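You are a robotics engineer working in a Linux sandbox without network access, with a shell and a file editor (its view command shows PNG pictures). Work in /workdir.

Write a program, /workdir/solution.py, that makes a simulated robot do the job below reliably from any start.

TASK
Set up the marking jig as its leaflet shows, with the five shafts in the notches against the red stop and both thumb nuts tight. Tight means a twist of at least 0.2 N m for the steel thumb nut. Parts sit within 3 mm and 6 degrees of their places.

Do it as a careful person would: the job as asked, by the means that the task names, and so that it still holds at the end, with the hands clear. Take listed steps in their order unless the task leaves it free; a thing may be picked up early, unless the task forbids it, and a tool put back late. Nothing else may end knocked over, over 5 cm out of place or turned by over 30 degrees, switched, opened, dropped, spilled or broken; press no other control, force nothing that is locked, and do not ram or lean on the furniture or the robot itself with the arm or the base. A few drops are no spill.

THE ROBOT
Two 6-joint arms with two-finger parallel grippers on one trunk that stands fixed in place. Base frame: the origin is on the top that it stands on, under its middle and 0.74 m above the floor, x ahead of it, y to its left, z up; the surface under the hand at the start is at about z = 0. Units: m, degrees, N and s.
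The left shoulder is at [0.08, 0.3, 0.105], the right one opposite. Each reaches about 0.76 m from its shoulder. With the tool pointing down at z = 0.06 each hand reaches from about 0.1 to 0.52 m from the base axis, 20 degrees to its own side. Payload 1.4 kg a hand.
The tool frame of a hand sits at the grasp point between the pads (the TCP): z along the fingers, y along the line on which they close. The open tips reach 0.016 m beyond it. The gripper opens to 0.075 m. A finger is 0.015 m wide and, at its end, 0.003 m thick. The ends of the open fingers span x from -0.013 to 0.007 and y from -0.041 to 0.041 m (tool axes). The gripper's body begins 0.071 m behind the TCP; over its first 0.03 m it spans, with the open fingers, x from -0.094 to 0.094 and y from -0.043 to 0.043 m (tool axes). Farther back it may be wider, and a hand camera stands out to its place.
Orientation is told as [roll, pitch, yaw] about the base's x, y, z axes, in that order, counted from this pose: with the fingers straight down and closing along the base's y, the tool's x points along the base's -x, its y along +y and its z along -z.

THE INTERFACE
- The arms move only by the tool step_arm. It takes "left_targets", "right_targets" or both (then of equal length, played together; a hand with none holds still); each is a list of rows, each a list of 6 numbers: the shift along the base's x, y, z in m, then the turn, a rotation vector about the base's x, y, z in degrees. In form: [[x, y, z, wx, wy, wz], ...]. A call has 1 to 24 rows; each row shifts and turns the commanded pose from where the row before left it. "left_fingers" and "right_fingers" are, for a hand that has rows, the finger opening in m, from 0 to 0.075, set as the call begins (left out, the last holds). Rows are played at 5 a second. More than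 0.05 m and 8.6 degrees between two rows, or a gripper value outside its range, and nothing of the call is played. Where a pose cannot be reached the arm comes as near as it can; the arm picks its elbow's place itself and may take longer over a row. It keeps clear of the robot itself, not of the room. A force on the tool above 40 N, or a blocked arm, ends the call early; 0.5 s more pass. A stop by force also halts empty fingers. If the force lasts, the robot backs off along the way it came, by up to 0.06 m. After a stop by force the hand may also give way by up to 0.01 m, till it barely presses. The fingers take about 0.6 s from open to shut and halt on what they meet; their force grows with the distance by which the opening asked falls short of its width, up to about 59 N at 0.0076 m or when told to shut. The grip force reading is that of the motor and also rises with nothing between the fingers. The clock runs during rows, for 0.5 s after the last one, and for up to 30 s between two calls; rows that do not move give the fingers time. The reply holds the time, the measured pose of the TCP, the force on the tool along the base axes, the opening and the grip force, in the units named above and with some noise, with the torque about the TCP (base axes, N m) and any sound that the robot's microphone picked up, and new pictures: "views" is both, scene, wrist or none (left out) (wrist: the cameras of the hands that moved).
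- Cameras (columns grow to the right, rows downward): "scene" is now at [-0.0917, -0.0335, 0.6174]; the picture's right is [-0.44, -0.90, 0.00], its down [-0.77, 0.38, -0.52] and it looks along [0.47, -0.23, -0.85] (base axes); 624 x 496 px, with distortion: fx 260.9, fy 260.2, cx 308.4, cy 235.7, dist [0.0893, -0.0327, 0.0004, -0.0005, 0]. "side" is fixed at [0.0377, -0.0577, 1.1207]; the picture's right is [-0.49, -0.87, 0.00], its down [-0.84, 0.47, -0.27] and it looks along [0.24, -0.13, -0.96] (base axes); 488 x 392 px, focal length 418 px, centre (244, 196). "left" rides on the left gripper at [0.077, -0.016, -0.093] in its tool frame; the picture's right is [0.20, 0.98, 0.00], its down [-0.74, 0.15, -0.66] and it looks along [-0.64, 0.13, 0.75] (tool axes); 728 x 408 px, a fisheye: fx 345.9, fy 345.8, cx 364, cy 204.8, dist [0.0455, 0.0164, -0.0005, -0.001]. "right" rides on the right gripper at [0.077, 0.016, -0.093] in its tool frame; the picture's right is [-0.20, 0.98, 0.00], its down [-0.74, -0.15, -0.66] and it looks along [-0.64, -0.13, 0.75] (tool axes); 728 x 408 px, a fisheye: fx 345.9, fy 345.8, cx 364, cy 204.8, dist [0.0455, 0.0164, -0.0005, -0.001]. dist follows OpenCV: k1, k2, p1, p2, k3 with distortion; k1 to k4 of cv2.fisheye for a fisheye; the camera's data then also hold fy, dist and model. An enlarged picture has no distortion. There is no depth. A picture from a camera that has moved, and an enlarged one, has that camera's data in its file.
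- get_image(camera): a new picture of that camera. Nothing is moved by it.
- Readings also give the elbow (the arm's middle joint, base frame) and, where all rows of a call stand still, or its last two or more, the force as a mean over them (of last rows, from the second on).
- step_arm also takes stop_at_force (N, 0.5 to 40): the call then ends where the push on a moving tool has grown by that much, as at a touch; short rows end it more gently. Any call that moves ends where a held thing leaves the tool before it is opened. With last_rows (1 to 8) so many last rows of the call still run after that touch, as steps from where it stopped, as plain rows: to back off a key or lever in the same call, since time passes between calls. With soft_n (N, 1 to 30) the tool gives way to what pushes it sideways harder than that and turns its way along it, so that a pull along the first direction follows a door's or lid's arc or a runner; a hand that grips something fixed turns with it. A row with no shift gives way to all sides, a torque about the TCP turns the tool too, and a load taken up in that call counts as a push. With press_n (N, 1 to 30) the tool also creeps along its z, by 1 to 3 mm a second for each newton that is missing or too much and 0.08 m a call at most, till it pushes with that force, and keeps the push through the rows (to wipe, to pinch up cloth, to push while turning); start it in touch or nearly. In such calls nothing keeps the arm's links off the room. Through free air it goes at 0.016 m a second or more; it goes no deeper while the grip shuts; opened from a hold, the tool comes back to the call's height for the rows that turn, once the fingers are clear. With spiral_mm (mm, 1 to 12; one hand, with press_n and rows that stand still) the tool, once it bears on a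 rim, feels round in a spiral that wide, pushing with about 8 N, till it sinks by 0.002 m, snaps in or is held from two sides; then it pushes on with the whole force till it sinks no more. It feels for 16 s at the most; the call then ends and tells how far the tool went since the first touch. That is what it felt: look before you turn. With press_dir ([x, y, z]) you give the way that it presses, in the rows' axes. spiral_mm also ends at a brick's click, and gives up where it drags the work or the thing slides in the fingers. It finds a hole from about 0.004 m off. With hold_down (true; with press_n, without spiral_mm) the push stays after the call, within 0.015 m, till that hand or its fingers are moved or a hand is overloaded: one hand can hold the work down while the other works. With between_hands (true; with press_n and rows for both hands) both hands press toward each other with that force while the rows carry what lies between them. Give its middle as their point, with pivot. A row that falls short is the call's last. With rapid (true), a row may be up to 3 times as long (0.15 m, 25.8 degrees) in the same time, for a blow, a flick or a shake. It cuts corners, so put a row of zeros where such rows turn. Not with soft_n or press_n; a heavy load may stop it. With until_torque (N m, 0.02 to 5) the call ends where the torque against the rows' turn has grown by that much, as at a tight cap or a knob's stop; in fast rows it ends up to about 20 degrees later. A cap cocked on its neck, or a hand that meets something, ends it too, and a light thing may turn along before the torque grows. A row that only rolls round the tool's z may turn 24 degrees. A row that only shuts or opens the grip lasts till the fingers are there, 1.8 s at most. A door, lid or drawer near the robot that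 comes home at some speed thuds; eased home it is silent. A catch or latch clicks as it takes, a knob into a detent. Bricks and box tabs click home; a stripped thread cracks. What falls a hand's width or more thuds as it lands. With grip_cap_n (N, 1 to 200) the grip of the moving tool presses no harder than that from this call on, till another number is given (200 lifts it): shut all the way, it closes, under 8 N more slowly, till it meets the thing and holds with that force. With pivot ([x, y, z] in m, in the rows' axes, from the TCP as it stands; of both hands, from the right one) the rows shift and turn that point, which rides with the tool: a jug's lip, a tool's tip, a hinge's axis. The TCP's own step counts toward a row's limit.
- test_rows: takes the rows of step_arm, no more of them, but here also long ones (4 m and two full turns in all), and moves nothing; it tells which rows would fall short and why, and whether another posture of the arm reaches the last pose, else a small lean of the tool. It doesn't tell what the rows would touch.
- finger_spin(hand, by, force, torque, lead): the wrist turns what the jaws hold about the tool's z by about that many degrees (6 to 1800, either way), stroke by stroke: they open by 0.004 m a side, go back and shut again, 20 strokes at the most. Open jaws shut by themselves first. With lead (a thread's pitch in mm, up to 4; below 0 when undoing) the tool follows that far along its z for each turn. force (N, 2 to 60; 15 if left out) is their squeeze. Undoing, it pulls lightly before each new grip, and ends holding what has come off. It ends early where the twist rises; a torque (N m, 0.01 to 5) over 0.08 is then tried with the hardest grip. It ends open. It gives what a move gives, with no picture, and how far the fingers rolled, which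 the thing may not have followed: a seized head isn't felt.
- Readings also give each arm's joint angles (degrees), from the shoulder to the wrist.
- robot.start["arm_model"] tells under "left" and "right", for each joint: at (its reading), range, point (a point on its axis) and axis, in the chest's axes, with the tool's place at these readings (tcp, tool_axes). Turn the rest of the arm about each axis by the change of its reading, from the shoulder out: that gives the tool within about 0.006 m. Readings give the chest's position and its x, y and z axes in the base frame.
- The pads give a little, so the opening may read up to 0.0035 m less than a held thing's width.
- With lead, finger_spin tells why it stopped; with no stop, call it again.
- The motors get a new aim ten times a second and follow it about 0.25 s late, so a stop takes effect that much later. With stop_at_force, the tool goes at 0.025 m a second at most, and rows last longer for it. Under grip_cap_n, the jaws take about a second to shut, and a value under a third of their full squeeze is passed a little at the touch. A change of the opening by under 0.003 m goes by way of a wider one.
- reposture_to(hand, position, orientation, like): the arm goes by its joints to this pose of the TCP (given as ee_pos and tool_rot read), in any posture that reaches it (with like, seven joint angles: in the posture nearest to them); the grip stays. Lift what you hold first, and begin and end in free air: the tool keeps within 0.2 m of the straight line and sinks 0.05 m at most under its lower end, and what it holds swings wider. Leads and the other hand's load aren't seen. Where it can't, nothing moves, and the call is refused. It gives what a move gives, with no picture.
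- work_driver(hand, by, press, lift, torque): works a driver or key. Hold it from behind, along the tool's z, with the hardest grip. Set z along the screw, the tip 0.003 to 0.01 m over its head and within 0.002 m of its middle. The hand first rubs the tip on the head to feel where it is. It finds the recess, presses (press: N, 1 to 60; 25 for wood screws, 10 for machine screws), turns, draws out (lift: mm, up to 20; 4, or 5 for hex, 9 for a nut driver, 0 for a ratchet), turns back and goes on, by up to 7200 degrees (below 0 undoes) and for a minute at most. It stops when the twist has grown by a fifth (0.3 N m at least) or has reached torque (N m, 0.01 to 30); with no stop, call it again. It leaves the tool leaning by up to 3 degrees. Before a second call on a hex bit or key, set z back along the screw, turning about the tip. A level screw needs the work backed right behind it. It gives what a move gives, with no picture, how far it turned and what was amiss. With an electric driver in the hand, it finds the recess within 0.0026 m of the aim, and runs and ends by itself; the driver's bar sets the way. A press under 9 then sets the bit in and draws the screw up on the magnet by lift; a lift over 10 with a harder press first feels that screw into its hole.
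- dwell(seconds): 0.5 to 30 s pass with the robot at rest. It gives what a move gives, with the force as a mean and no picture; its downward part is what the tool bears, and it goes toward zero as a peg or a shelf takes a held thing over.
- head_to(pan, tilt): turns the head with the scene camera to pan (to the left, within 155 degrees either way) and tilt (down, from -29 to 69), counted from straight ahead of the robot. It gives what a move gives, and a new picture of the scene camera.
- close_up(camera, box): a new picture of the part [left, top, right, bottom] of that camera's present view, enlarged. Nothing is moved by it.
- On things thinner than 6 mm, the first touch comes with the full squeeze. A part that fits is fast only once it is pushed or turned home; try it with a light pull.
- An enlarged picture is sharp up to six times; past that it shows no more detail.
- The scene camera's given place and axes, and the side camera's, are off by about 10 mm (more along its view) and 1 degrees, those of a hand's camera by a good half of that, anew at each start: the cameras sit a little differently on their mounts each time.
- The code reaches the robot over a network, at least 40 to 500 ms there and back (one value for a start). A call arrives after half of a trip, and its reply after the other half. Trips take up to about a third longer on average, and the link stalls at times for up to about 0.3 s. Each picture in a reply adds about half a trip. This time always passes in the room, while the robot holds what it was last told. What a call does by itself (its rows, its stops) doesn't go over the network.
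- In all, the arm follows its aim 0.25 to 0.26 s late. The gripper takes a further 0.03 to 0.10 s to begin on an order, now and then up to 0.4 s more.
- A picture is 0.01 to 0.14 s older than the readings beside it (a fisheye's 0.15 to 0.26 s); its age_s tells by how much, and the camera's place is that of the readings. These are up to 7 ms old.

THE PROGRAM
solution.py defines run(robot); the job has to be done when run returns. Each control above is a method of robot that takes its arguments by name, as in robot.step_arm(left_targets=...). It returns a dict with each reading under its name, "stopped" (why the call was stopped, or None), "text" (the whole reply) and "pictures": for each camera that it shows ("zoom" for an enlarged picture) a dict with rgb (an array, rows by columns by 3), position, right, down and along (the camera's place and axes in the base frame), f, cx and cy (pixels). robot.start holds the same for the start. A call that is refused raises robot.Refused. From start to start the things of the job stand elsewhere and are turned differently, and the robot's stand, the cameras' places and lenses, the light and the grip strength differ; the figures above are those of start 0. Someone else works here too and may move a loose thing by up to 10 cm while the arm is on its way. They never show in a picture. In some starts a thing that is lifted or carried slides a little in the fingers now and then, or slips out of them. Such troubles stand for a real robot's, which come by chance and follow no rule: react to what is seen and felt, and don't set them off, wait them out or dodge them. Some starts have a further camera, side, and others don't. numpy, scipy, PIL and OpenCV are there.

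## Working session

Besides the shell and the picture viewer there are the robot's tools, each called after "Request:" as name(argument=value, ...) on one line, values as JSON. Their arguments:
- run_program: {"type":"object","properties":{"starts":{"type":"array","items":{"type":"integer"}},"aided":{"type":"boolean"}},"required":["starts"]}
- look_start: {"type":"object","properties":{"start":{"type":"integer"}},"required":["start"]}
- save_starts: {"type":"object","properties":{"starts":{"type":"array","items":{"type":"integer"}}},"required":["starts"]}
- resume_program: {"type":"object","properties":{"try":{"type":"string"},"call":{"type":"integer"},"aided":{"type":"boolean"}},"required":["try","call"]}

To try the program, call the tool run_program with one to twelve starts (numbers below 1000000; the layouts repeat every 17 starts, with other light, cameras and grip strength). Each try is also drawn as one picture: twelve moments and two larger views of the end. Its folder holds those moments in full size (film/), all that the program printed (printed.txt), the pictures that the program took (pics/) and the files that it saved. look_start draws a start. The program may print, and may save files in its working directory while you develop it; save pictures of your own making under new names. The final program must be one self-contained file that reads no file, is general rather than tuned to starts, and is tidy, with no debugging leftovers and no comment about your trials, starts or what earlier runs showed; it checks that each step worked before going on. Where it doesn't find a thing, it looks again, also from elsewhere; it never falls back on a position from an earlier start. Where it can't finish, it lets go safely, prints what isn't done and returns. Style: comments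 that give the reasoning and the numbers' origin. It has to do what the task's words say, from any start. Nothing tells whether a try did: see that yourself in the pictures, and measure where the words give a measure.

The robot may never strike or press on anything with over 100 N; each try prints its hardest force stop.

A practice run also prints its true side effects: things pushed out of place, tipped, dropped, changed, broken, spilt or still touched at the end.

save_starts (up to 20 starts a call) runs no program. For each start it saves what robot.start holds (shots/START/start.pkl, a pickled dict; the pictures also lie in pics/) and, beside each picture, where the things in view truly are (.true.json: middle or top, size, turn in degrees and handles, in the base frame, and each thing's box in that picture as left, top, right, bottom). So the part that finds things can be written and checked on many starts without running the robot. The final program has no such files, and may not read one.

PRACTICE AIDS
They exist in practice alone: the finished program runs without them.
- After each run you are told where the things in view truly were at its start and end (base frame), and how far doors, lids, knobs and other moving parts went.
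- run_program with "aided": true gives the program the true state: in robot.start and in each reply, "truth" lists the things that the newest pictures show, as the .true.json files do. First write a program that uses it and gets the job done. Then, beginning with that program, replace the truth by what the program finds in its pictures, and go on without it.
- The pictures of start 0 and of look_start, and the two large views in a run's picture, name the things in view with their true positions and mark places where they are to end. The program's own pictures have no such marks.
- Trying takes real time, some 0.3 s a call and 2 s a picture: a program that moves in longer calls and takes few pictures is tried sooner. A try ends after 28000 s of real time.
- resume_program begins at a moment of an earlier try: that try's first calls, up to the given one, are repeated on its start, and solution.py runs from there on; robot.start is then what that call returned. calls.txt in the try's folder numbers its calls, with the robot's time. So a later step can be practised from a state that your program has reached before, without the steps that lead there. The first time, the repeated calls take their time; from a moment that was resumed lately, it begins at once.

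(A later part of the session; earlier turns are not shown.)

```bash
cd /workdir; cat src/d_belief.py src/e_view.py src/f_arm.py
```

```text
# ---------------------------------------------------------------------------
# Belief: one Kalman filter over the poses of all things and over the errors of
# the head and the arms. A picture tells where a thing is from a camera; the
# filter shares that out, so every look also calibrates the arm that took it.
# ---------------------------------------------------------------------------

class Belief:
    SIZE = 240    # room for two arms, the head and some thirty things

    def __init__(self):
        self.P = np.zeros((self.SIZE, self.SIZE))
        self.members = []

    def enrol(self, member, doubt):
        """Gives member this covariance, and no ties to what was known before."""
        if member not in self.members:
            taken = [i for other in self.members for i in other.slots]
            member.slots = np.setdiff1d(np.arange(self.SIZE), taken)[:len(doubt)]
            self.members.append(member)
        self.P[member.slots] = self.P[:, member.slots] = 0
        self.loosen(member, doubt)

    def drop(self, member):
        self.members.remove(member)

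    def loosen(self, member, doubt):
        self.P[np.ix_(member.slots, member.slots)] += doubt

    def rehang(self, body, parent, doubt):
        """From now on body rides on parent (None: the bench), give or take doubt (base axes)."""
        T, motion = body.T, body.motion(body.at)
        if parent:
            motion = motion - parent.motion(body.at)
        body.parent, body.T = parent, T
        into = carry_over(body.frame[:3, :3].T, np.zeros(3))
        change = np.eye(self.SIZE)
        change[body.slots] = into @ motion
        self.P = change @ self.P @ change.T
        self.loosen(body, into @ doubt @ into.T)

    def between(self, body, carrier):
        """The covariance of body's pose as carrier has it."""
        link = body.motion(body.at) - carrier.motion(body.at)
        return link @ self.P @ link.T

    def learn(self, body, carrier, twist, before, after):
        """Takes in that body lies twist off, with its covariance down from before to after."""
        link = body.motion(body.at) - carrier.motion(body.at)
        gain = self.P @ link.T @ np.linalg.inv(before)
        self.P -= gain @ (before - after) @ gain.T
        self.P = (self.P + self.P.T) / 2
        change = gain @ twist
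        for member in self.members:
            member.nudge(change[member.slots])


class Body:
    """A thing with a shape. It stands on the bench or rides on a parent: a hand or another body."""

    def __init__(self, kind, T, parent=None):
        self.kind, self.shape, self.parent = kind, SHAPES[kind], parent
        self.T, self.slots = T, None
        self.seat = None    # the seat in the jig in which it has been seen to sit

    @property
    def frame(self):
        return self.parent.T if self.parent else np.eye(4)

    @property
    def T(self):
        return self.frame @ self.local

    @T.setter
    def T(self, T):
        self.local = inverse(self.frame) @ T

    @property
    def at(self):
        return self.T[:3, 3]

    def nudge(self, change):
        self.local = twisted(self.local, change)

    def motion(self, point):
        """The twist that each of the filter's numbers gives to this body, taken at point."""
        motion = self.parent.motion(point) if self.parent else np.zeros((6, Belief.SIZE))
        motion[:, self.slots] += carry_over(self.frame[:3, :3], point - self.at)
        return motion


class Solid(NamedTuple):
    """A part of the robot: it hides things and is in the way, but is not looked for."""
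    shape: Shape
    T: np.ndarray


class Carrier:
    """What a camera rides on. update() sets its true pose T, and the basis: how T moves with its errors."""

    def __init__(self, belief, sigmas):
        self.belief, self.errors = belief, np.zeros(len(sigmas))
        self.T, self.basis = np.eye(4), np.zeros((6, len(sigmas)))
        belief.enrol(self, np.diag(np.square(sigmas)))

    def update(self):
        raise NotImplementedError

    def nudge(self, change):
        self.errors += change
        self.update()

    def motion(self, point):
        motion = np.zeros((6, Belief.SIZE))
        motion[:, self.slots] = carry_over(np.eye(3), point - self.T[:3, 3]) @ self.basis
        return motion

    def forget(self, share, sigmas):
        """The last errors (as many as sigmas) belong to one posture: a move loses a share of them."""
        slots, kept = self.slots[-len(sigmas):], np.sqrt(1 - share)
        self.errors[-len(sigmas):] *= kept
        self.belief.P[slots] *= kept
        self.belief.P[:, slots] *= kept
        self.belief.P[slots, slots] += share * np.square(sigmas)


# ---------------------------------------------------------------------------
# Seeing: the edges of a shape are laid over a picture and drawn to its edges.
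# ---------------------------------------------------------------------------

def camera_pose(picture):
    u, _, v = np.linalg.svd(np.array([picture["right"], picture["down"], picture["along"]]).T)
    return pose(picture["position"], u @ v)


def edge_weight(step):
    """Grain makes steps of about 1 grey level a pixel, the faintest true edges about 4."""
    step = np.maximum(step, 0)
    return step * step / (step * step + 9)


class Sighting(NamedTuple):
    T: np.ndarray         # the pose that fits best
    doubt: np.ndarray     # its covariance
    support: float        # the share of the visible edges that the picture bears out
    count: int            # of edge samples in sight
    surprise: float       # how many deviations it lies from where it was expected

    @property
    def merit(self):
        return self.support - 0.004 * self.surprise ** 2


class View:
    """An enlarged picture. Its camera sits at mount on the carrier: a hand or the head."""
    TURNS = 12    # edge directions that the search tells apart

    def __init__(self, picture, carrier, mount):
        self.rgb, self.carrier, self.mount = picture["rgb"], carrier, mount
        self.f, self.centre = picture["f"], np.array([picture["cx"], picture["cy"]]) - 0.5
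        self.size = np.array(self.rgb.shape[1::-1])
        smooth = cv2.GaussianBlur(self.rgb.astype(np.float32), (0, 0), 0.8)
        # Steel mirrors the bench, so it often differs in hue alone: hue counts double.
        grey = smooth.mean(2, keepdims=True)
        smooth = (2 * smooth - grey) * np.float32(110 / np.percentile(grey[::4, ::4], 70))
        self.slopes = [cv2.Scharr(smooth, -1, *way, scale=1 / 32) for way in ((1, 0), (0, 1))]
        self.maps = {}

    @property
    def T(self):
        return self.carrier.T @ self.mount

    def project(self, points):
        """Pixels and depths of base-frame points."""
        local = apply(inverse(self.T), points)
        depth = np.maximum(local[..., 2:], 1e-4)
        return local[..., :2] / depth * self.f + self.centre, depth[..., 0]

    def holds(self, pixels, rim=3):
        return ((pixels >= rim) & (pixels <= self.size - 1 - rim)).all(-1)

    def direction(self, normals):
        angle = np.arctan2(normals[..., 1], normals[..., 0])
        return np.rint(angle / np.pi * self.TURNS).astype(int) % self.TURNS

    def edge_maps(self, reach):
        """For each direction, how strong an edge lies within about reach pixels (0 to 255)."""
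        if 0 not in self.maps:
            du, dv = self.slopes
            uu, uv, vv = (np.einsum("ijk,ijk->ij", a, b) for a, b in ((du, du), (du, dv), (dv, dv)))
            self.maps[0] = []
            for angle in np.arange(self.TURNS) * np.pi / self.TURNS:
                c, s = float(np.cos(angle)), float(np.sin(angle))
                across = np.maximum(c * c * uu + 2 * c * s * uv + s * s * vv, 0)
                step = np.sqrt(across) - 1.5 * np.sqrt(np.maximum(uu + vv - across, 0))
                ahead, behind = (cv2.warpAffine(step, np.array([[1, 0, d * c], [0, 1, d * s]]),
                                                step.shape[::-1]) for d in (1, -1))
                crest = step * ((step >= ahead) & (step >= behind))
                self.maps[0].append((255 * edge_weight(crest)).astype(np.uint8))
        if reach not in self.maps:
            disc = cv2.getStructuringElement(cv2.MORPH_ELLIPSE, (2 * reach - 1,) * 2)
            self.maps[reach] = np.array([cv2.GaussianBlur(cv2.dilate(edges, disc), (0, 0), 0.5 * reach)
                                         for edges in self.maps[0]])
        return self.maps[reach]

    def samples(self, shape, T, others, spacing=4):
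        """The edge samples that nothing hides: points, pixels, normals in the picture, votes.

        The samples of one edge share its error, so however long it is, it has at most six
        votes. Else a shaft's sides would outvote its ends.
        """
        eye = self.T[:3, 3]
        points, tangents, runs = shape.outline(apply(inverse(T), eye))
        points, tangents = apply(T, points), tangents @ T[:3, :3].T
        pixels, depth = self.project(points)
        normals = unit(self.project(points + 1e-4 * tangents)[0] - pixels)[:, ::-1] * [1, -1]
        keep = np.flatnonzero(self.holds(pixels) & (depth > 0.02))
        for solid, where in [(shape, T)] + [(body.shape, body.T) for body in others]:
            sights = points[keep] - eye
            share = np.clip(sights @ (where[:3, 3] - eye) / (sights ** 2).sum(1), 0, 1)
            near = np.linalg.norm(eye + share[:, None] * sights - where[:3, 3], axis=1) < solid.reach
            if near.any():
                into = inverse(where)
                near[near] = solid.hides(apply(into, eye), apply(into, points[keep[near]]))
                keep = keep[~near]
        # One sample to each cell and direction, so that far edges count no more than near ones.
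        cell = np.c_[pixels[keep] // spacing, self.direction(normals[keep]) // 3] @ [1, 1e4, 1e8]
        keep = keep[np.sort(np.unique(cell, return_index=True)[1])]
        return points[keep], pixels[keep], normals[keep], 1 / (1 + np.bincount(runs[keep])[runs[keep]] / 6)

    def ballot(self, shape, T, others, count):
        """Points, pixels and normals of so many samples, drawn by their votes."""
        *samples, votes = self.samples(shape, T, others)
        some = np.searchsorted(np.cumsum(votes), (np.arange(count) + 0.5) / count * votes.sum())
        return [values[some[:count * (len(votes) > 0)]] for values in samples]

    def scenery(self, things, others):
        """The visible edges of several things as one shape, in the frame of the first."""
        shape, into = Shape(), inverse(things[0].T)
        for thing in things:
            hiding = [other for other in others if other is not thing]
            count = int(self.samples(thing.shape, thing.T, hiding)[3].sum())
            for point, _, (u, v) in zip(*self.ballot(thing.shape, thing.T, hiding, count)):
                shape.edge(apply(into, point[None]) / MM, (into @ self.T)[:3, :3] @ [v, -u, 0])
        shape.reach = 0    # it hides nothing
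        return shape

    def score(self, maps, pixels, normals):
        """How well each row of pixels lies on edges with these normals, from 0 to 1."""
        u, v = ((pixels[..., k] + 0.5).clip(0, self.size[k] - 1).astype(np.int32) for k in (0, 1))
        return maps[self.direction(normals), v, u].mean(-1) / 255

    def match(self, pixels, normals, reach):
        """For each sample the offset along its normal to the likeliest edge, and that edge's weight."""
        span = int(np.ceil(reach)) + 1
        offsets = np.arange(-span, span + 0.1, 0.5)
        where = (pixels[:, None] + offsets[:, None] * normals[:, None]).astype(np.float32)
        du, dv = (cv2.remap(slope, where, None, cv2.INTER_LINEAR) for slope in self.slopes)
        nu, nv = normals[:, None, :1], normals[:, None, 1:]
        step = np.linalg.norm(du * nu + dv * nv, axis=-1) - np.linalg.norm(du * nv - dv * nu, axis=-1)
        before, here, after = step[:, :-2], step[:, 1:-1], step[:, 2:]
        crest = np.where((here >= before) & (here > after), np.maximum(here, 0), 0)
        best = np.arange(len(pixels)), (np.sqrt(crest) * np.exp(-(offsets[1:-1] / reach) ** 2)).argmax(1)
        bend = np.minimum(before[best] - 2 * here[best] + after[best], -1e-6)
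        fine = np.clip(0.25 * (before[best] - after[best]) / bend, -0.25, 0.25)
        return offsets[1:-1][best[1]] + fine, edge_weight(crest[best])

    def flow(self, points, origin):
        """How the points' pixels move with a twist about origin: an array of points x 2 x 6."""
        pixels, depth = self.project(points)
        axes = self.T[:3, :3].T
        slope = (self.f * axes[:2] - (pixels - self.centre)[:, :, None] * axes[2]) / depth[:, None, None]
        return np.concatenate([slope, np.cross((points - origin)[:, None], slope)], axis=2)

    def search(self, shape, T, doubt, others, tries=12000, keep=4):
        """The few poses within three deviations of T at which edges lie best, and their reach."""
        points, _, normals = self.ballot(shape, T, others, 100)
        root = np.linalg.cholesky(doubt)
        # Along the main axes of the edges' motion, a grid as fine as the edge maps are wide.
        flow = np.einsum("nk,nkj->nj", normals, self.flow(points, T[:3, 3]) @ root)
        _, sizes, axes = np.linalg.svd(flow / np.sqrt(len(points)), full_matrices=False)
        if sizes.max(initial=0) < 0.8:
            return [T], 2
        for reach in (2, 3, 4, 6, 9, 14):
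            halves = (3 * sizes / reach).astype(int)
            if np.prod(2.0 * halves + 1) < 4 * tries:
                break
        grid = np.indices(2 * halves + 1).reshape(len(halves), -1).T - halves
        steps = grid * reach / np.maximum(sizes, 1e-6) @ axes
        inside = np.linalg.norm(steps, axis=1) <= 3.3
        grid, steps = grid[inside], steps[inside]
        moves = root[:3].T[:, None] + np.cross(root[3:].T[:, None], points - T[:3, 3])
        pixels = self.project(points + np.tensordot(steps, moves, 1))[0]
        score = self.score(self.edge_maps(reach), pixels, normals) - 0.006 * (steps ** 2).sum(1)
        found = []
        while len(found) < keep and score.max() > -1:
            best = score.argmax()
            found.append(twisted(T, root @ steps[best]))
            score[(np.abs(grid - grid[best]).max(1) <= 2) | (score < score[best] - 0.15)] = -1
        return found, reach

    def refine(self, shape, start, T, doubt, others, reach):
        """Draws the shape from start onto the edges, while doubt holds it toward T."""
        stiffness, found = np.linalg.inv(doubt), start
        for reach in [r for r in (14, 8, 5) if r <= 1.8 * reach] + [3, 2, 2]:
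            points, pixels, normals, votes = self.samples(shape, found, others)
            if len(points) < 8:
                return Sighting(T, doubt, 0.0, len(points), 0.0)
            offset, strength = self.match(pixels, normals, reach)
            slope = np.einsum("nk,nkj->nj", normals, self.flow(points, found[:3, 3]))
            # An edge is seen to 0.3 pixels and modelled to 0.15 mm.
            variance = 0.3 ** 2 + (0.15 * MM * self.f / self.project(points)[1]) ** 2
            weight = 0.6 * strength * votes / variance
            back, change = twist_to(found, T), np.zeros(6)
            for scale in (0.6 * reach, 0.4 * reach, 0.3 * reach):
                miss = offset - slope @ change
                trust = weight / (1 + miss ** 2 / (scale ** 2 + variance)) ** 2
                H = stiffness + slope.T @ (trust[:, None] * slope)
                change = np.linalg.solve(H, stiffness @ back + slope.T @ (trust * offset))
            found = twisted(found, change)
        off = twist_to(T, found)
        support = np.average(strength * np.exp(-((offset - slope @ change) / 1.6) ** 4), weights=votes)
        return Sighting(found, np.linalg.inv(H), float(support), len(points), np.sqrt(off @ stiffness @ off))

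    def locate(self, shape, T, doubt, others, **effort):
        """The best Sighting of a shape that is expected at T with covariance doubt."""
        count = len(self.samples(shape, T, others, spacing=6)[0])
        if count < 8:
            return Sighting(T, doubt, 0.0, count, 0.0)
        starts, reach = self.search(shape, T, doubt, others, **effort)
        return max((self.refine(shape, start, T, doubt, others, reach) for start in starts),
                   key=lambda seen: seen.merit)


class Overview(View):
    """Pictures from one place, redrawn as that of one camera that looks straight down.

    In it a thing looks much the same wherever it lies, so it can be sought by sliding a
    drawing of it about. The pictures' given poses become mounts through into.
    """
    PIXEL = 0.7 * MM
    AREA = np.array([[-0.07, -0.88], [0.70, 0.72]])    # all that the hands can reach

    def __init__(self, pictures, carrier, into):
        cameras = [carrier.T @ into @ camera_pose(picture) for picture in pictures]
        eye = cameras[0][:3, 3]
        down, f = pose(eye, np.array([-Y, -X, -Z]).T), eye[2] / self.PIXEL
        low, high = self.AREA.clip(eye[:2] - 1.5 * eye[2], eye[:2] + 1.5 * eye[2])
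        size, centre = ((high - low)[::-1] / self.PIXEL).astype(int), (high - eye[:2])[::-1] / self.PIXEL
        total, weights = 0, 0
        for picture, camera in zip(pictures, cameras):
            lenses = [np.array([[k, 0, u], [0, k, v], [0, 0, 1]]) for k, u, v in
                      ((picture["f"], picture["cx"] - 0.5, picture["cy"] - 0.5), (f, *centre))]
            warp = lenses[0] @ camera[:3, :3].T @ down[:3, :3] @ np.linalg.inv(lenses[1])
            # A picture weighs the more, the farther from its rim or from the black beyond the lens.
            lit = np.pad(cv2.blur(picture["rgb"], (3, 3)).max(2)[1:-1, 1:-1] > 1, 1).astype(np.uint8)
            tent = (cv2.distanceTransform(lit, cv2.DIST_L2, 3) - 3).clip(1e-3, 60)
            drawn = cv2.warpPerspective(np.dstack([picture["rgb"].astype(np.float32), tent]), warp,
                                        tuple(size.tolist()), flags=cv2.INTER_LINEAR | cv2.WARP_INVERSE_MAP,
                                        borderMode=cv2.BORDER_REPLICATE)
            total, weights = total + drawn[..., :3] * drawn[..., 3:], weights + drawn[..., 3:]
        self.covered = weights[..., 0] > 1
        whole = {"rgb": total / weights, "f": f, "cx": centre[0] + 0.5, "cy": centre[1] + 0.5}
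        super().__init__(whole, carrier, inverse(carrier.T) @ down)

    def holds(self, pixels, rim=3):
        return super().holds(pixels, rim) & self.read(self.covered, pixels)

    def read(self, mask, pixels):
        u, v = np.moveaxis(pixels.clip(0, self.size - 1).astype(int), -1, 0)
        return mask[v, u]

    def ground(self, pixels, height):
        """The points at this height that the pixels show."""
        rays = np.c_[(pixels - self.centre) / self.f, np.ones(len(pixels))] @ self.T[:3, :3].T
        return self.T[:3, 3] + rays * (height - self.T[2, 3]) / rays[:, 2:]

    def shadow(self, solids):
        """The pixels that these bodies cover."""
        mask = np.zeros(self.covered.shape, np.uint8)
        for solid in solids:
            for corners in solid.shape.corners:
                pixels, depths = self.project(apply(solid.T, corners))
                if depths.min() > 0.01:
                    cv2.fillConvexPoly(mask, cv2.convexHull(np.rint(pixels).astype(np.int32)), 1)
        return mask

    def erase(self, body, others):
        """Edges that are accounted for drop out of the further search."""
        maps, (_, pixels, normals, _) = self.edge_maps(4), self.samples(body.shape, body.T, others)
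        for pixel, direction in zip(pixels.astype(int).tolist(), self.direction(normals)):
            for k in (-1, 0, 1):
                cv2.circle(maps[(direction + k) % self.TURNS], pixel, 4, 0, -1)

    def colours(self):
        """Masks by name. Set against the bench's own colour, they hold in any light."""
        red, green, blue = np.log(cv2.GaussianBlur(self.rgb, (0, 0), 1.2) + 4).transpose(2, 0, 1)
        tones = np.array([red - green, blue - green, green])
        some = tones[:, ::5, ::5][:, self.covered[::5, ::5]]
        greenness = -some[0] - 0.5 * some[1]
        bench = np.median(some[:, greenness > np.percentile(greenness, 65)], axis=1)
        warm, cold, light = tones - bench[:, None, None].astype(np.float32)
        # So measured, the plate is (0.2, 0.1, -0.7), red (1.3, 0), brass (0.4, -0.8), steel (0.2, 0.1).
        other = (np.hypot(warm, cold) > 0.13) & self.covered
        grey = other & (np.abs(warm - 0.25) < 0.3) & (cold > -0.3)
        # What is over 17 cm across is a wall or a leaflet.
        vast = cv2.morphologyEx(other.astype(np.uint8), cv2.MORPH_OPEN, np.ones((243, 243)))
        return {"other": other, "red": other & (warm > 0.8), "brass": other & (cold < -0.5) & (warm < 0.8),
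                "dark": grey & (light < -0.3), "steel": grey & (light > -0.3), "pale": grey & (light > 0),
                "vast": vast}


# ---------------------------------------------------------------------------
# The arm's links, from robot.start["arm_model"]. Both arms are alike but for the
# signs of their readings; here the joints are: swivel, shoulder, elbow, wrist
# pitch, wrist sideways and roll. All is written for stacks of postures.
# ---------------------------------------------------------------------------

DOWN = np.diag([-1.0, 1, -1, 1])    # the tool's axes at roll, pitch, yaw = 0
SHOULDER = np.array([0.020, 0, 0.105])
UPPER_ARM, FOREARM, CRANK = 0.264, np.hypot(0.245, 0.060), np.arctan2(0.060, 0.245)
WRIST_DROP = 0.074                  # from the pitch axis to where the last two axes meet
WRIST = np.array([-0.044, 0, -0.1663])    # that point in the tool's frame: the fingers are cranked
# The joints' ranges. The elbow is kept 26 degrees from straight and the wrist 6 from its stop: at
# full stretch, a few millimetres of error in the reach come to several degrees in these two.
LOWEST = np.array([-145, -70, 40, -84, -80, -117]) * DEG
HIGHEST = np.array([145, 118, 175, 84, 80, 117]) * DEG


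class Arm:
    def __init__(self, side):
        self.base = np.array([0.06, 0.3 * side, 0])

    def links(self, q):
        """The poses of the six joints and of the tool."""
        q = np.moveaxis(q, -1, 0)
        joints = [pose(self.base) @ turned(2, q[0])]
        for offset, axis, angle in ((SHOULDER, 1, q[1]), (UPPER_ARM * Z, 1, q[2] - CRANK),
                                    (FOREARM * Z, 1, q[3] + CRANK - np.pi),
                                    (-WRIST_DROP * Z, 0, q[4]), (0 * Z, 2, q[5])):
            joints.append(joints[-1] @ pose(offset) @ turned(axis, angle))
        return joints + [joints[-1] @ DOWN @ pose(-WRIST)]

    def tool(self, q):
        return self.links(q)[-1]

    def joints(self, T):
        """The posture that puts the tool at T; out of reach, the elbow comes out straight."""
        wrist = T[..., :3, :3] @ WRIST + T[..., :3, 3] - self.base
        swivel = np.arctan2(wrist[..., 1], wrist[..., 0])
        R = turned(2, -swivel) @ T @ DOWN
        pitch, roll = np.arctan2(R[..., 0, 2], R[..., 2, 2]), np.arctan2(R[..., 1, 0], R[..., 1, 1])
        out = np.hypot(wrist[..., 0], wrist[..., 1]) + WRIST_DROP * np.sin(pitch) - SHOULDER[0]
        up = wrist[..., 2] + WRIST_DROP * np.cos(pitch) - SHOULDER[2]
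        cosine = (out ** 2 + up ** 2 - UPPER_ARM ** 2 - FOREARM ** 2) / (2 * UPPER_ARM * FOREARM)
        bend = np.arccos(np.clip(cosine, -1, 1))
        shoulder = np.arctan2(out, up) - np.arctan2(FOREARM * np.sin(bend), UPPER_ARM + FOREARM * np.cos(bend))
        return np.stack([swivel, shoulder, bend + CRANK, pitch - shoulder - bend - CRANK + np.pi,
                         np.arcsin(np.clip(-R[..., 1, 2], -1, 1)), roll], axis=-1)

    def jacobian(self, q):
        *joints, tool = self.links(q)
        axes = np.array([T[:3, axis] for T, axis in zip(joints, (2, 1, 1, 1, 0, 2))])
        return np.c_[np.cross(axes, tool[:3, 3] - np.array(joints)[:, :3, 3]), axes].T
```

```bash
cd /workdir; cat src/g_rig.py
```

```text
# ---------------------------------------------------------------------------
# The robot: its head and its two hands.
# ---------------------------------------------------------------------------

class Trouble(Exception):
    """A step did not go as it should."""


class Head(Carrier):
    def __init__(self, rig):
        # The task gives 10 mm, more along the view, and 1 degree.
        super().__init__(rig.belief, np.r_[np.array([10, 10, 20]) * MM, np.ones(3) * DEG])
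        self.rig, self.read = rig, np.eye(4)

    def update(self):
        self.basis = carry_over(self.read[:3, :3], np.zeros(3))
        self.T = twisted(self.read, self.basis @ self.errors)

    def overview(self, pan):
        """The bench in ten pictures, each enlarged some four times."""
        whole = self.rig.call("head_to", pan=pan, tilt=60)["pictures"]["scene"]
        self.read = camera_pose(whole)
        self.update()
        # From 22 degrees above the line of sight (the leaflet) to 27 below (the mast's foot).
        rows = np.linspace(*whole["cy"] + whole["f"] * np.tan(np.array([-22, 27]) * DEG), 3)
        columns = np.linspace(0, whole["rgb"].shape[1], 6)
        tiles = []
        for (top, bottom), (left, right) in itertools.product(*map(itertools.pairwise, (rows, columns))):
            box = [max(left - 8, 0), top - 6, min(right + 8, columns[-1]), bottom + 6]
            tiles.append(self.rig.close_up("scene", box))
        return Overview(tiles, self, inverse(self.read))


class Hand(Carrier):
    # The readings come from the motors, and the tool truly lies elsewhere. Pictures of fixed things
    # from many postures are met to 0.5 mm by errors of these sizes: the joints' offsets, their sag
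    # under gravity, the place and tilt of the arm's base, and a rest that changes with the posture.
    SLACK = np.r_[np.full(3, 0.8 * MM), np.full(3, 0.15 * DEG)]
    SIGMAS = np.r_[np.array([1.0, 1.2, 1.2, 3, 2.2, 2.4, 0.4, 0.4, 0.5, 0.5]) * DEG,
                   np.array([9, 9, 5]) * MM, DEG, DEG, SLACK]
    LEVERS = np.array([0.4, 0.25, 0.1, 0.1])    # the usual levers of gravity, joints two to five
    # Friction stops each joint about this far short of its aim: half of what it loses when it turns back.
    LAG = np.array([0.09, 0.2, 0.16, 0.13, 0.12, 0.12]) * DEG
    SPRING = 0.4 / MM                           # N with which the tool pushes for the way by which it is held up
    BOX = [114, 0, 614, 408]                    # the part of the fisheye's picture around the fingers

    def __init__(self, rig, name, side):
        super().__init__(rig.belief, self.SIGMAS)
        self.rig, self.name, self.arm = rig, name, Arm(side)
        self.q = self.stand = self.width = None
        self.lag = np.zeros(6)        # how far each joint is behind its aim
        self.strain = np.zeros(6)     # how far the rows have run ahead of the tool since it last went freely
        self.nominal = None           # the camera's pose in the tool's frame, as given ...
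        self.mount = None             # ... and as it truly is
        self.held = None

    def take(self, reply):
        R = Rotation.from_euler("xyz", reply[self.name + "_tool_rot"], degrees=True).as_matrix()
        self.width = reply[self.name + "_grip_width"]
        self.arrive(pose(reply[self.name + "_ee_pos"], R) @ DOWN)

    def arrive(self, read):
        q = self.arm.joints(read)
        if self.q is not None:
            self.forget(1 - np.exp(-np.linalg.norm(q - self.q) / (30 * DEG)), self.SLACK)
            # The farther a joint went, the surer it is to trail by the usual amount.
            moved = q - self.q
            sure = np.minimum(np.abs(moved) / (2 * DEG), 1)
            reckoned = (self.lag - moved).clip(-2 * self.LAG, 2 * self.LAG)
            self.lag = (1 - sure) * reckoned + sure * self.LAG * np.sign(moved)
        self.q = q
        self.update()

    def update(self):
        base = pose(self.arm.base)
        self.stand = twisted(base, np.r_[self.errors[10:15], 0]) @ inverse(base)
        self.T, joints = self.tool(self.q), self.arm.jacobian(self.q + self.errors[:6])
        tilts = carry_over(np.eye(3), self.T[:3, 3] - self.arm.base)[:, :5]
        self.basis = np.c_[joints, joints[:, 1:5] * self.loads(self.q), tilts, np.eye(6)]

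    def loads(self, q):
        return -self.arm.jacobian(q)[2, 1:5] / self.LEVERS

    def tool(self, q):
        """Where the tool truly is when the joints read q."""
        bent = q + self.errors[:6] + np.r_[0, self.errors[6:10] * self.loads(q), 0]
        return twisted(self.stand @ self.arm.tool(bent), self.errors[15:])

    def posture(self, T):
        """About what the joints read with the tool truly at T, or at each of a stack."""
        return self.arm.joints(inverse(self.stand) @ T) - self.errors[:6]

    def aim(self, T):
        """Just what the joints read with the tool truly at T."""
        q = rough = self.posture(T)
        for _ in range(3):
            q = q + rough - self.posture(self.tool(q))
        return q

    def leeway(self, T):
        """How far each joint is from an end of its range, as it reads and as it truly stands."""
        q = np.array([self.posture(T), self.arm.joints(T)])
        return np.minimum(q - LOWEST, HIGHEST - q).min(0)

    @property
    def solids(self):
        return [Solid(fingers_shape(round(self.width / MM)), self.T), Solid(SHAPES["palm"], self.T)]

    @property
    def trunk(self):
        """What stands on the bench of this arm, and its upper arm."""
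        turret, upper = self.stand @ np.array(self.arm.links(self.q)[:2])
        return [Solid(SHAPES["foot"], self.stand @ pose(self.arm.base)),
                Solid(SHAPES["turret"], turret), Solid(SHAPES["upper arm"], upper)]

    def rows(self, path, pace=1.0):
        """The rows that lead the readings from here through the postures of path.

        A row goes 40 mm and 7 degrees at most, times pace. A joint that is to move is
        given its lag on top, so that it moves as far as it should.
        """
        postures = [self.q]
        for q in path:
            start = postures[-1]
            probes = self.arm.tool(np.linspace(start, q, 9))
            steps = np.array([twist_to(a, b) for a, b in itertools.pairwise(probes)]).reshape(8, 2, 3)
            count = 8 * (np.linalg.norm(steps, axis=2) / [40 * MM, 7 * DEG]).max() / pace
            postures += list(np.linspace(start, q, int(count) + 2)[1:])
        aims, lead = [self.q + self.lag], self.lag
        for a, b in itertools.pairwise(postures):
            lead = lead + (self.LAG * np.sign(b - a) - lead) * np.minimum(np.abs(b - a) / (0.15 * DEG), 1)
            aims.append(b + lead)
        self.lag = aims[-1] - self.q
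        return [(twist_to(a, b) / ROW).tolist() for a, b in itertools.pairwise(self.arm.tool(np.array(aims)))]

    def line(self, T):
        """The postures on the straight way to the true pose T."""
        start = self.arm.tool(self.q)
        twist = twist_to(start, self.arm.tool(self.aim(T)))
        count = int(max(np.linalg.norm(twist[:3]) / (12 * MM), np.linalg.norm(twist[3:]) / (6 * DEG))) + 1
        return [self.arm.joints(twisted(start, twist * (k + 1) / count)) for k in range(count)]

    def play(self, rows, opening=None, **options):
        start = self.arm.tool(self.q)
        strain, self.strain = self.strain, np.zeros(6)
        reply = self.rig.play({self: rows}, opening, **options)
        if not reply["stopped"]:    # a stop takes the aim back to the tool
            self.strain = strain + np.sum(rows, 0) * ROW - twist_to(start, self.arm.tool(self.q))
            if "press_n" in options:
                self.strain[2] = -reply[self.name + "_ft_force"][2] / self.SPRING
        return reply

    def relax(self):
        """Takes the aim back to where the tool has been held up, so that it does not spring on when freed."""
        count = int(max(np.abs(self.strain) / np.repeat([10 * MM, 3 * DEG], 3)))
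        if count:
            self.play([(-self.strain / ROW / count).tolist()] * count + [STILL])

    def slide(self, T, pace=1.0, **options):
        """Straight to T. The last row lets the arm come to rest."""
        return self.play(self.rows(self.line(T), pace) + [STILL], **options)

    def settle(self, T, within):
        """Straight to T, and on until the readings agree. A degree counts as 1.5 mm."""
        for _ in range(3):
            off = twist_to(self.T, T)
            if max(np.linalg.norm(off[:3]), np.linalg.norm(off[3:]) / DEG * 1.5 * MM) < within:
                return
            self.slide(T)
        if np.linalg.norm(self.T[:3, 3] - T[:3, 3]) > within + 6 * MM:
            raise Trouble(f"the {self.name} hand is held up")

    def reposture(self, q):
        """Lets the robot find its own way to posture q."""
        T = self.arm.tool(q) @ DOWN
        self.rig.call("reposture_to", hand=self.name, position=T[:3, 3].tolist(),
                      orientation=Rotation.from_matrix(T[:3, :3]).as_euler("xyz", degrees=True).tolist(),
                      like=list(self.rig.robot.start[self.name + "_joint angles"]))

    def grip(self, opening, **options):
        return self.play([STILL] * 3, opening, **options)

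    def picture(self):
        picture = self.rig.close_up(self.name, self.BOX)
        if self.nominal is None:
            self.nominal = self.mount = inverse(self.arm.tool(self.q)) @ camera_pose(picture)
        self.arrive(camera_pose(picture) @ inverse(self.nominal))
        return picture

    def view(self):
        return View(self.picture(), self, self.mount)

    def calibrate(self):
        """Finds how the camera truly sits, from the outline of the fingers at two openings."""
        # The task gives a good half of 10 mm and 1 degree, more along the view.
        fingers, doubt = np.eye(4), spread((5.5, 4.5, 6.5), 0.4)
        for opening in (WIDE, 0.04):
            self.grip(opening)
            view = View(self.picture(), Solid(None, np.eye(4)), self.nominal)
            seen = view.locate(fingers_shape(round(self.width / MM, 1)), fingers, doubt, [])
            if seen.support < 0.7:
                return False
            fingers, doubt = seen.T, seen.doubt
        self.mount = inverse(fingers) @ self.nominal
        return True


ROW = np.repeat([1, DEG], 3)    # a row's units
STILL = [0.0] * 6
WIDE = 0.075


class Rig:
    def __init__(self, robot):
        self.robot, self.belief = robot, Belief()
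        self.head, self.hands = Head(self), [Hand(self, "left", 1), Hand(self, "right", -1)]
        for hand in self.hands:
            hand.take(robot.start)

    def call(self, control, **arguments):
        try:
            reply = getattr(self.robot, control)(**arguments)
        except self.robot.Refused as refusal:
            raise Trouble(f"{control} was refused: {refusal}") from None
        for hand in self.hands:
            hand.take(reply)
        return reply

    def close_up(self, camera, box):
        return self.robot.close_up(camera=camera, box=[round(edge) for edge in box])["pictures"]["zoom"]

    def play(self, rows, opening=None, **options):
        """Plays each hand's rows, 24 to a call. A stop that was not asked for is Trouble."""
        count, reply = max(map(len, rows.values())), None
        for first in range(0, count, 24):
            arguments = dict(options)
            for hand, own in rows.items():
                arguments[hand.name + "_targets"] = (own + [STILL] * (count - len(own)))[first:first + 24]
                if opening is not None:
                    arguments[hand.name + "_fingers"] = float(np.clip(opening, 0, WIDE))
            reply = self.call("step_arm", **arguments)
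            if reply["stopped"]:
                if not options:
                    raise Trouble(f"the move was stopped: {reply['stopped']}")
                break
        return reply
```

```bash
cd /workdir; cat src/h_bench.py
```

```text
# ---------------------------------------------------------------------------
# The bench: what lies on it, and where there is room.
# ---------------------------------------------------------------------------

def disc(radius):
    return cv2.getStructuringElement(cv2.MORPH_ELLIPSE, (2 * radius + 1,) * 2)


class Terrain:
    """The heights over the bench in mm, one cell to the mm; 255 stands for a wall."""
    CORNER, SIZE = np.array([-0.25, -0.95]), np.array([1050, 1750])

    def __init__(self, solids, ground=None):
        self.maps = {0: np.zeros(self.SIZE, np.uint8) if ground is None else ground.copy()}
        for solid in solids:
            for planes, corners in zip(solid.shape.planes, solid.shape.corners):
                self.paint(planes @ inverse(solid.T), *self.cells(apply(solid.T, corners)))

    def cells(self, points):
        return [((points[..., k] - self.CORNER[k]) / MM + 0.5).clip(0, self.SIZE[k] - 1).astype(np.int32)
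                for k in (0, 1)]

    def paint(self, planes, i, j):
        window = np.s_[i.min():i.max() + 1, j.min():j.max() + 1]
        x, y = (index * MM + corner for index, corner in zip(np.ogrid[window], self.CORNER))
        top, bottom = np.inf, -np.inf
        for a, b, c, d in np.unique(planes, axis=0):
            z = -(a * x + b * y + d) / (c if abs(c) > 1e-9 else 1e-9)
            top, bottom = (np.minimum(top, z), bottom) if c > -1e-9 else (top, np.maximum(bottom, z))
        height = np.where(top > bottom, np.rint(top / MM), 0).clip(0, 255).astype(np.uint8)
        self.maps[0][window] = np.maximum(self.maps[0][window], height)

    def room(self, points, margin=0):
        """How high points are over all that lies within margin (mm) of them; a margin below 0 forgives."""
        if margin not in self.maps:
            self.maps[margin] = (cv2.dilate if margin > 0 else cv2.erode)(self.maps[0], disc(abs(margin)))
        heights = self.maps[margin][tuple(self.cells(points))]
        return np.where(heights == 255, -1, points[..., 2] - heights * MM)

    def away(self, height=0):
        """For each cell, how many mm it is from anything over this height."""
        return cv2.distanceTransform((self.maps[0] <= height).astype(np.uint8), cv2.DIST_L2, 5)

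    def bears(self, shape, T):
        """Whether a thing can rest at T: what it touches has to lie all around under its middle."""
        points = apply(T, shape.skin(4 * MM))
        touching = (points[self.room(points, 2) < 2.5 * MM, :2] - T[:2, 3]) / MM
        if not len(touching):
            return False
        return cv2.pointPolygonTest(cv2.convexHull(touching.astype(np.float32)), (0, 0), True) > -4


class Kind(NamedTuple):
    count: int
    colour: str
    turn: int             # degrees about the vertical after which its outline is the same again
    attitudes: tuple      # the ways it may lie: turns about its x and y in degrees, and what they cost


UPRIGHT = ((0, 0, 0),)
KINDS = {    # in the order of the search: large things first, since small ones may lie on them
    "plate": Kind(1, "dark", 180, UPRIGHT),
    "board": Kind(1, "pale", 180, UPRIGHT),
    "rack": Kind(1, "pale", 180, UPRIGHT),
    "leaflet": Kind(2, "pale", 360, UPRIGHT),
    "bar": Kind(1, "brass", 180, UPRIGHT),
    "stop": Kind(1, "red", 180, ((0, 0, 0), (90, 0, 0.03))),
    "rail": Kind(2, "steel", 180, ((0, 0, 0), (90, 0, 0.03), (-90, 0, 0.03))),
    "shaft": Kind(5, "steel", 180, ((0, 90, 0), (0, 78, 0.04), (0, 102, 0.04))),
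    "sleeve": Kind(2, "brass", 180, ((0, 0, 0), (0, 90, 0.02))),
    "nut": Kind(2, "steel", 360, ((0, 0, 0), (0, 180, 0), (0, 28, 0.05), (0, 56, 0.02), (0, 90, 0.02),
                                 (0, 122, 0.05), (0, 150, 0.05))),
    "dowel": Kind(2, "steel", 180, ((0, 0, 0), (0, 90, 0.02))),
}
FIXTURES = ("plate", "board", "rack", "leaflet")
RODS = ("shaft", "sleeve", "nut", "dowel")
SOCKETS = {    # where things are kept: 10 mm deep in holes, over pegs, in the rack's notches
    **{("plate", kind): [seat.T for seat in SEATS if seat.kind == kind] for kind in KINDS},
    ("board", "dowel"): [pose(np.array([x, y, 21]) * MM) for x, y in BOARD_HOLES],
    ("board", "nut"): [pose(np.array([x, y, 23.5]) * MM) for x, y in BOARD_HOLES + [(0, -28), (0, 28)]],
    ("board", "sleeve"): [pose(np.array([x, y, 29.5]) * MM) for x, y in BOARD_HOLES + [(0, -28), (0, 28)]],
    ("rack", "shaft"): [pose(np.array([x, 0, 20]) * MM) @ turned(0, np.pi / 2) for x in NOTCHES],
}
MAST = Solid(SHAPES["mast"], pose())


@functools.cache
def attitudes(kind):
    """The costs and poses in which kind may lie on the bench. From one to the next, its ends move by 4 mm."""
    found, turn_range = [], KINDS[kind].turn * DEG
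    for roll, pitch, cost in KINDS[kind].attitudes:
        attitude = turned(1, pitch * DEG) @ turned(0, roll * DEG)
        corners = apply(attitude, SHAPES[kind].hull)
        attitude[2, 3] = 0 if kind in FIXTURES else -corners[:, 2].min()
        count = int(turn_range * np.linalg.norm(corners[:, :2], axis=1).max() / (4 * MM))
        headings = np.linspace(0, turn_range, count, endpoint=False)
        if kind in RODS and pitch % 180 == 0:
            headings = [0]
        elif kind == "leaflet":    # it faces its reader
            headings = headings[np.cos(headings) > 0.97]
        found += [(cost, turned(2, heading) @ attitude) for heading in headings]
    return found


class Bench:
    def __init__(self, rig):
        self.rig, self.belief = rig, rig.belief
        self.things = []
        self.mistakes = []    # what a near look did not bear out
        self.failures = []    # each hand and pose of the tool at which something went wrong
        self.clutter = np.zeros(Terrain.SIZE, np.uint8)    # the heights of all that has no model
        self.stale = True     # whether things may no longer be as they are believed to be

    def all(self, *kinds):
        return [thing for thing in self.things if thing.kind in kinds]

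    @property
    def plate(self):
        if not self.all("plate"):
            raise Trouble("the plate is not in sight")
        return self.all("plate")[0]

    @property
    def robot(self):
        return [MAST] + [solid for hand in self.rig.hands for solid in hand.trunk + hand.solids]

    def but(self, *bodies):
        """All that can hide something, but for these."""
        robot = [solid for hand in self.rig.hands for solid in hand.solids + hand.trunk[1:]]
        return [thing for thing in self.things if thing not in bodies] + robot

    def terrain(self, *without):
        standing = [thing for thing in self.things if thing not in without and thing.parent not in self.rig.hands]
        turrets = [Solid(SHAPES["sweep"], hand.stand @ pose(hand.arm.base)) for hand in self.rig.hands]
        return Terrain(standing + turrets + [MAST], self.clutter)

    @property
    def loose(self):
        return [thing for thing in self.things if thing.kind not in FIXTURES and not thing.seat]

    def on_plate(self, part):
        points = apply(inverse(self.plate.T) @ part.T, part.shape.skin(4 * MM))
        return (np.abs(points[:, :2]) < np.array([118, 63]) * MM).all(1).any()

    def burdens(self, part):
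        """The loose things that part would take along if it were lifted."""
        points = apply(part.T, part.shape.skin(3 * MM))
        points = np.vstack([points + rise * MM * Z for rise in (5, 10, 16, 24)])
        return [other for other in self.loose if other is not part and other.at[2] > part.at[2] + MM
                and np.linalg.norm(other.at - part.at) < other.shape.reach + part.shape.reach
                and other.shape.distance(apply(inverse(other.T), points)).min() < -1.5 * MM]

    def add(self, body, doubt):
        self.things.append(body)
        self.belief.enrol(body, doubt)

    def remove(self, body):
        self.things.remove(body)
        self.belief.drop(body)

    def disbelieve(self, body):
        self.mistakes.append(Body(body.kind, body.T))
        self.remove(body)

    def sight(self, view, body, need=0.6, jump=None):
        """Looks for body near its place. If the picture bears it out, the belief learns from that.

        With jump, a covariance, it may also have slipped or been moved. In a wide search some
        pose always fits by chance, the more so for a small thing, so it has to fit much better.
        """
        doubt, others = self.belief.between(body, view.carrier), self.but(body)
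        seen = view.locate(body.shape, body.T, doubt, others)
        if jump is not None and seen.support < 0.85:
            far = view.locate(body.shape, body.T, doubt + jump, others)
            if far.support > max(seen.support + 0.1 + 2 / (far.count + 1), 0.55):
                self.belief.rehang(body, body.parent, jump)
                seen, doubt = far, doubt + jump
        if seen.support >= need:
            self.belief.learn(body, view.carrier, twist_to(body.T, seen.T), doubt, seen.doubt)
        return seen

    def identify(self, view, nut):
        """From afar a nut looks much the same whichever way up it is. So from near, every way is tried.

        Its faces are circles, which two tilts show alike, so the way believed so far has a lead.
        """
        held = nut.parent is view.carrier
        doubt = self.belief.between(nut, view.carrier) + spread(2 if held else (7, 7, 2), 9)
        ways = [pose(nut.at) @ turned(2, heading * DEG) @ turned(1, tilt * DEG)
                for _, tilt, _ in KINDS["nut"].attitudes for heading in range(0, 360, 30 if tilt % 180 else 360)]
        others, found = self.but(nut), []
        for T in [nut.T] + [T for T in ways if not held or abs(T[:3, 2] @ view.carrier.T[:3, 1]) < 0.3]:
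            seen = view.locate(nut.shape, T, doubt, others, tries=2000, keep=2)
            same = seen.T[:3, 2] @ nut.T[:3, 2] > np.cos(12 * DEG)
            found.append((seen.merit - 3 / (seen.count + 1) + (0.09 if held else 0.05) * same, seen.T, same))
        if DEBUG: DEBUG('identify', found)
        _, T, same = max(found, key=lambda way: way[0])
        if not same:
            nut.T = T
            self.belief.rehang(nut, nut.parent, spread(2, 6))

    def orient(self, view, target):
        """Fixes a hand's camera by what it sees of the bench. False if that is not as it should be.

        One thing alone may fit in a wrong pose, so all are first sought as one rigid scene.
        """
        hand = view.carrier
        near = [thing for thing in self.things if thing is not hand.held and thing.kind != "leaflet"
                and np.linalg.norm(thing.at - hand.T[:3, 3]) < 0.2 + thing.shape.reach]
        votes = {thing: view.samples(thing.shape, thing.T, self.but(thing))[3].sum() for thing in near}
        near = sorted((thing for thing in near if votes[thing] > 6), key=votes.get, reverse=True)
        if sum(votes[thing] for thing in near if thing is not target or thing.kind == "plate") < 25:
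            return True
        scenery, largest = view.scenery(near, self.but()), near[0]
        # If the scene is not found, the arm gets a share of its first doubt back; but loose things may have moved.
        for share in (0, 0.1, 1) if largest.kind in FIXTURES else (0, 0.1):
            self.belief.loosen(hand, share * np.diag(hand.SIGMAS ** 2))
            doubt = self.belief.between(largest, hand) + spread(1.2, 0.3)
            seen = view.locate(scenery, largest.T, doubt, [], keep=6)
            fit = view.score(view.edge_maps(3), *view.samples(scenery, seen.T, [])[1:3])
            if DEBUG: DEBUG('orient', share, fit, seen, twist_to(largest.T, seen.T), near)
            if fit > 0.5 and seen.surprise < 3.8 + share:
                self.belief.learn(largest, hand, twist_to(largest.T, seen.T), doubt, seen.doubt)
                for thing in near[:3]:
                    if thing is not target and votes[thing] > 12:
                        self.stale |= self.sight(view, thing, 0.62).support < 0.25
                return True
        return False

    def sketches(self, view, kind, strange):
        """Slides drawings of kind over the pixels of its colour. Returns scores, costs and poses."""
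        shape, spec, maps = SHAPES[kind], KINDS[kind], view.edge_maps(4)
        coloured = cv2.dilate(view.colours[spec.colour].astype(np.uint8), disc(4))
        coloured &= 1 - cv2.erode(view.shadow(self.all(kind) + self.robot), disc(8))
        if kind != "leaflet":    # a small thing can lean against the foot of a wall or a leaflet
            coloured &= 1 - cv2.erode(view.colours["vast"] | view.shadow(self.all("leaflet")), np.ones((81, 81)))
        # Other things lie on a fixture, and the sides of steel mirror the bench.
        filled = coloured | view.colours["other"] & (kind in FIXTURES) | ~view.covered & (kind == "leaflet")
        pixels = np.argwhere(coloured[::4, ::4])[:, ::-1] * 4
        patches = pixels // int(0.26 * view.f) @ [1, 1000]    # within 15 degrees a drawing hardly changes
        found = []
        for patch, (cost, attitude) in itertools.product(np.unique(patches), attitudes(kind)):
            spots = pixels[patches == patch]
            middle = spots.mean(0, keepdims=True)
            T = pose(view.ground(middle, attitude[2, 3])[0], attitude[:3, :3])
            core = view.project(apply(T, shape.core))[0] - middle
            spots = spots[view.read(filled, spots + core[:, None]).mean(0) > (0.8 if kind in FIXTURES else 0.5)]
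            if len(spots):
                _, drawing, normals = view.ballot(shape, T, [], 60)
                if not len(drawing):
                    continue
                scores = view.score(maps, drawing + (spots - middle)[:, None], normals) - cost
                # Print is full of edges too, but has no bare bench around it.
                corners = cv2.convexHull((drawing - middle).astype(np.float32))[:, 0]
                scores -= 0.4 * view.read(strange, spots + (corners + 14 * unit(corners))[:, None]).mean(0)
                best = np.argsort(-scores)[:12]
                found += zip(scores[best], itertools.repeat(cost), view.ground(spots[best], T[2, 3]),
                             itertools.repeat(T[:3, :3]))
        return [(cost, pose(*where)) for _, cost, *where in sorted(found, key=lambda sketch: -sketch[0])[:3000]]

    def guesses(self, view, kind, terrain, strange):
        """Distinct poses in which a thing of this kind may lie, each with its cost and its covariance."""
        taken, guesses, apart = [], [], (25 if kind in FIXTURES else 9) * MM
        for cost, T in self.sketches(view, kind, strange):
            near = [other for other in taken if np.linalg.norm(other[:3, 3] - T[:3, 3]) < apart]
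            if len(near) > 2 or any(np.trace(other[:3, :3].T @ T[:3, :3]) > 2.97 for other in near):
                continue
            taken.append(T)
            rests = [T] if kind in FIXTURES else self.rests(view, kind, T, terrain)
            if kind not in FIXTURES + RODS and len(rests) and rests[0][2, 3] > T[2, 3] + 3 * MM:
                # A long part may have just one end on something.
                guesses.append((cost + 0.04, shifted(T, (rests[0] - T)[:3, 3] / 2), spread((50, 50, 6), 7)))
            for rested in rests:
                if cost > 0.03:    # it leans on something
                    doubt = spread((50, 50, 4), 8)
                else:
                    doubt = spread((50, 50, 1 if rested[2, 3] > T[2, 3] else 0.5),
                                   (3, 3, 5) if kind in RODS else (0.4, 0.4, 3))
                guesses.append((cost, rested, doubt))
                if kind == "plate":
                    guesses.append((cost, rested @ turned(2, np.pi), doubt))
            if len(taken) >= (6 if kind in FIXTURES else 12) * KINDS[kind].count:
                break
        for holder in self.things:
            for T in SOCKETS.get((holder.kind, kind), []):
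                guesses.append((-0.12 if kind == "dowel" else -0.03, holder.T @ T, spread((1.5, 1, 0.5), 1)))
        return guesses

    def rests(self, view, kind, T, terrain):
        """The poses on the line of sight to T at which a thing comes to lie on what is there already."""
        rise = (view.T[:3, 3] - T[:3, 3]) / (view.T[2, 3] - T[2, 3])
        poses = shifted(np.tile(T, (45, 1, 1)), np.arange(45)[:, None] * MM * rise)
        free = terrain.room(apply(poses, SHAPES[kind].skin(4 * MM)), -2).min(1) > -0.5 * MM
        return poses[free & np.r_[True, ~free[:-1]]]

    def fit(self, view, kind, T, doubt):
        """The Sighting of a thing that an overview's drawing has put at T."""
        body = Body(kind, T)
        self.add(body, doubt)
        doubt, others = self.belief.between(body, view.carrier), self.but(body)
        self.remove(body)
        starts = [T]
        if kind in FIXTURES:    # it lies within 4 mm of that line of sight, but the camera's height is unsure
            sight = np.r_[unit(T[:3, 3] - view.T[:3, 3]), 0, 0, 0]
            across = (np.diag([1, 1, 1, 0, 0, 0]) - np.outer(sight, sight)) / (4 * MM) ** 2
            starts = view.search(body.shape, T, np.linalg.inv(np.linalg.inv(doubt) + across), others)[0]
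        return max((view.refine(body.shape, start, T, doubt, others, 5) for start in starts),
                   key=lambda seen: seen.merit)

    def discover(self, view, kind):
        """Adds the things of this kind that are still unknown, as far as the overview shows them."""
        shape, terrain, known, fits = SHAPES[kind], Terrain(self.things), len(self.all(kind)), []
        strange = view.colours["other"] & ~self.explained(view, 3)
        for cost, T, doubt in self.guesses(view, kind, terrain, strange):
            seen = self.fit(view, kind, T, doubt)
            covers = view.shadow([Solid(shape, seen.T)])
            if seen.support < 0.3 or kind != "leaflet" and view.covered[covers > 0].mean() < 0.9:
                continue
            # A look-alike within some other thing borrows known edges, or has more of that thing around it.
            fresh = view.score(view.edge_maps(4), *view.ballot(shape, seen.T, self.but(), 60)[1:])
            x, y, w, h = cv2.boundingRect(covers)
            window = np.s_[max(y - 9, 0):y + h + 9, max(x - 9, 0):x + w + 9]
            around = cv2.dilate(covers[window], disc(8)) > cv2.dilate(covers[window], disc(4))
            cost += 0.5 * strange[window][around].mean()
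            cost += 0.15 * (1 - seen.count / len(view.samples(shape, seen.T, [])[0]))    # for what is hidden
            cost += 0.12 * sum(wrong.kind == kind and misfit(wrong, seen.T) < 7 * MM for wrong in self.mistakes)
            if kind not in FIXTURES and not terrain.bears(shape, seen.T):
                cost += 0.15
            fits.append(((seen.merit + fresh) / 2 - cost, seen, T, doubt, covers > 0))
        for score, seen, T, doubt, covers in sorted(fits, key=lambda fit: -fit[0]):
            twin = view.shadow(self.all(kind))[covers].mean() > 0.35
            if DEBUG and not twin: DEBUG('found', kind, score, seen)
            if score > 0.45 and not twin and len(self.all(kind)) < KINDS[kind].count:
                body = Body(kind, T)
                self.add(body, doubt)
                before = self.belief.between(body, view.carrier)
                seen = view.refine(shape, seen.T, T, before, self.but(body), 2)
                self.belief.learn(body, view.carrier, twist_to(T, seen.T), before, seen.doubt)
                view.erase(body, self.but(body))
        if known < len(self.all(kind)) < KINDS[kind].count:    # those just found may have crowded out the rest
            self.discover(view, kind)

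    def explained(self, view, rim):
        """The pixels within rim of a known thing, or within 20 mm of the robot, which is known less well."""
        robot = cv2.dilate(view.shadow(self.robot), np.ones((57, 57)))
        return (cv2.dilate(view.shadow(self.things), disc(rim)) | robot) > 0

    def survey(self, view, kinds=KINDS):
        """Checks what is known against an overview, and seeks in it what is missing."""
        for thing in [thing for kind in kinds for thing in self.all(kind)]:
            if not thing.parent:    # what sits in the jig is half hidden; that is checked from near
                seen = self.sight(view, thing, 0.5, spread((6, 6, 0.3), (0.2, 0.2, 3)))
                if seen.support < 0.45 and seen.count > 12:
                    self.remove(thing)
        if not self.all("plate"):    # if it has been moved, what sits on it has gone along
            riders = [thing for thing in self.things if thing.seat]
            self.things = [thing for thing in self.things if not thing.seat]
            self.discover(view, "plate")
            for rider in riders:
                if self.all("plate"):
                    rider.parent = self.plate
                    self.things.append(rider)
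                else:
                    self.belief.drop(rider)
        missing = [kind for kind in kinds if len(self.all(kind)) < KINDS[kind].count]
        for thing in self.things if missing else []:
            view.erase(thing, self.but(thing))
        for kind in missing:
            self.discover(view, kind)

    def chart(self, view):
        """Maps all that is not bench and has no model, as high as it could be and still look like this."""
        other = cv2.dilate(view.colours["other"].astype(np.uint8), disc(3)) | ~view.covered
        strange = (view.colours["other"] & ~self.explained(view, 6)).astype(np.uint8)
        strange = cv2.morphologyEx(strange, cv2.MORPH_OPEN, disc(3))
        cells = np.moveaxis(np.indices((*Terrain.SIZE // 5, 1)), 0, -1)[:, :, 0]
        points = (5 * cells + [2, 2, 0]) * MM + [*Terrain.CORNER, 0]
        heights, standing = np.zeros(cells.shape[:2], np.uint8), None
        for z in range(0, 260, 10):
            pixels = view.project(points + z * MM * Z)[0]
            if z <= 20:    # the sides of a low steel thing do not show, only its top
                heights[view.read(strange, pixels) > 0] = 35
            standing = view.read(strange, pixels) if z == 0 else standing & view.read(other, pixels)
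            heights[standing > 0] = min(max(z + 10, 35), 255)
        self.clutter = cv2.dilate(np.kron(heights, np.ones((5, 5), np.uint8)), disc(4))

    def embolden(self, parts):
        """The chart errs on the safe side. Where that leaves no way to these parts, it is cut down a step.

        Low clutter right at a part is most likely that part. False if nothing is left to cut.
        """
        away = Terrain(parts).away()
        own = (away < 25) & (self.clutter > 0) & (self.clutter <= 35)
        tall = (away < 130) & (self.clutter > 45) & (self.clutter < 255)
        self.clutter[own] = 0
        self.clutter[tall] = np.maximum(0.7 * self.clutter[tall], 45)
        return own.any() or tall.any()
DEBUG = None
```

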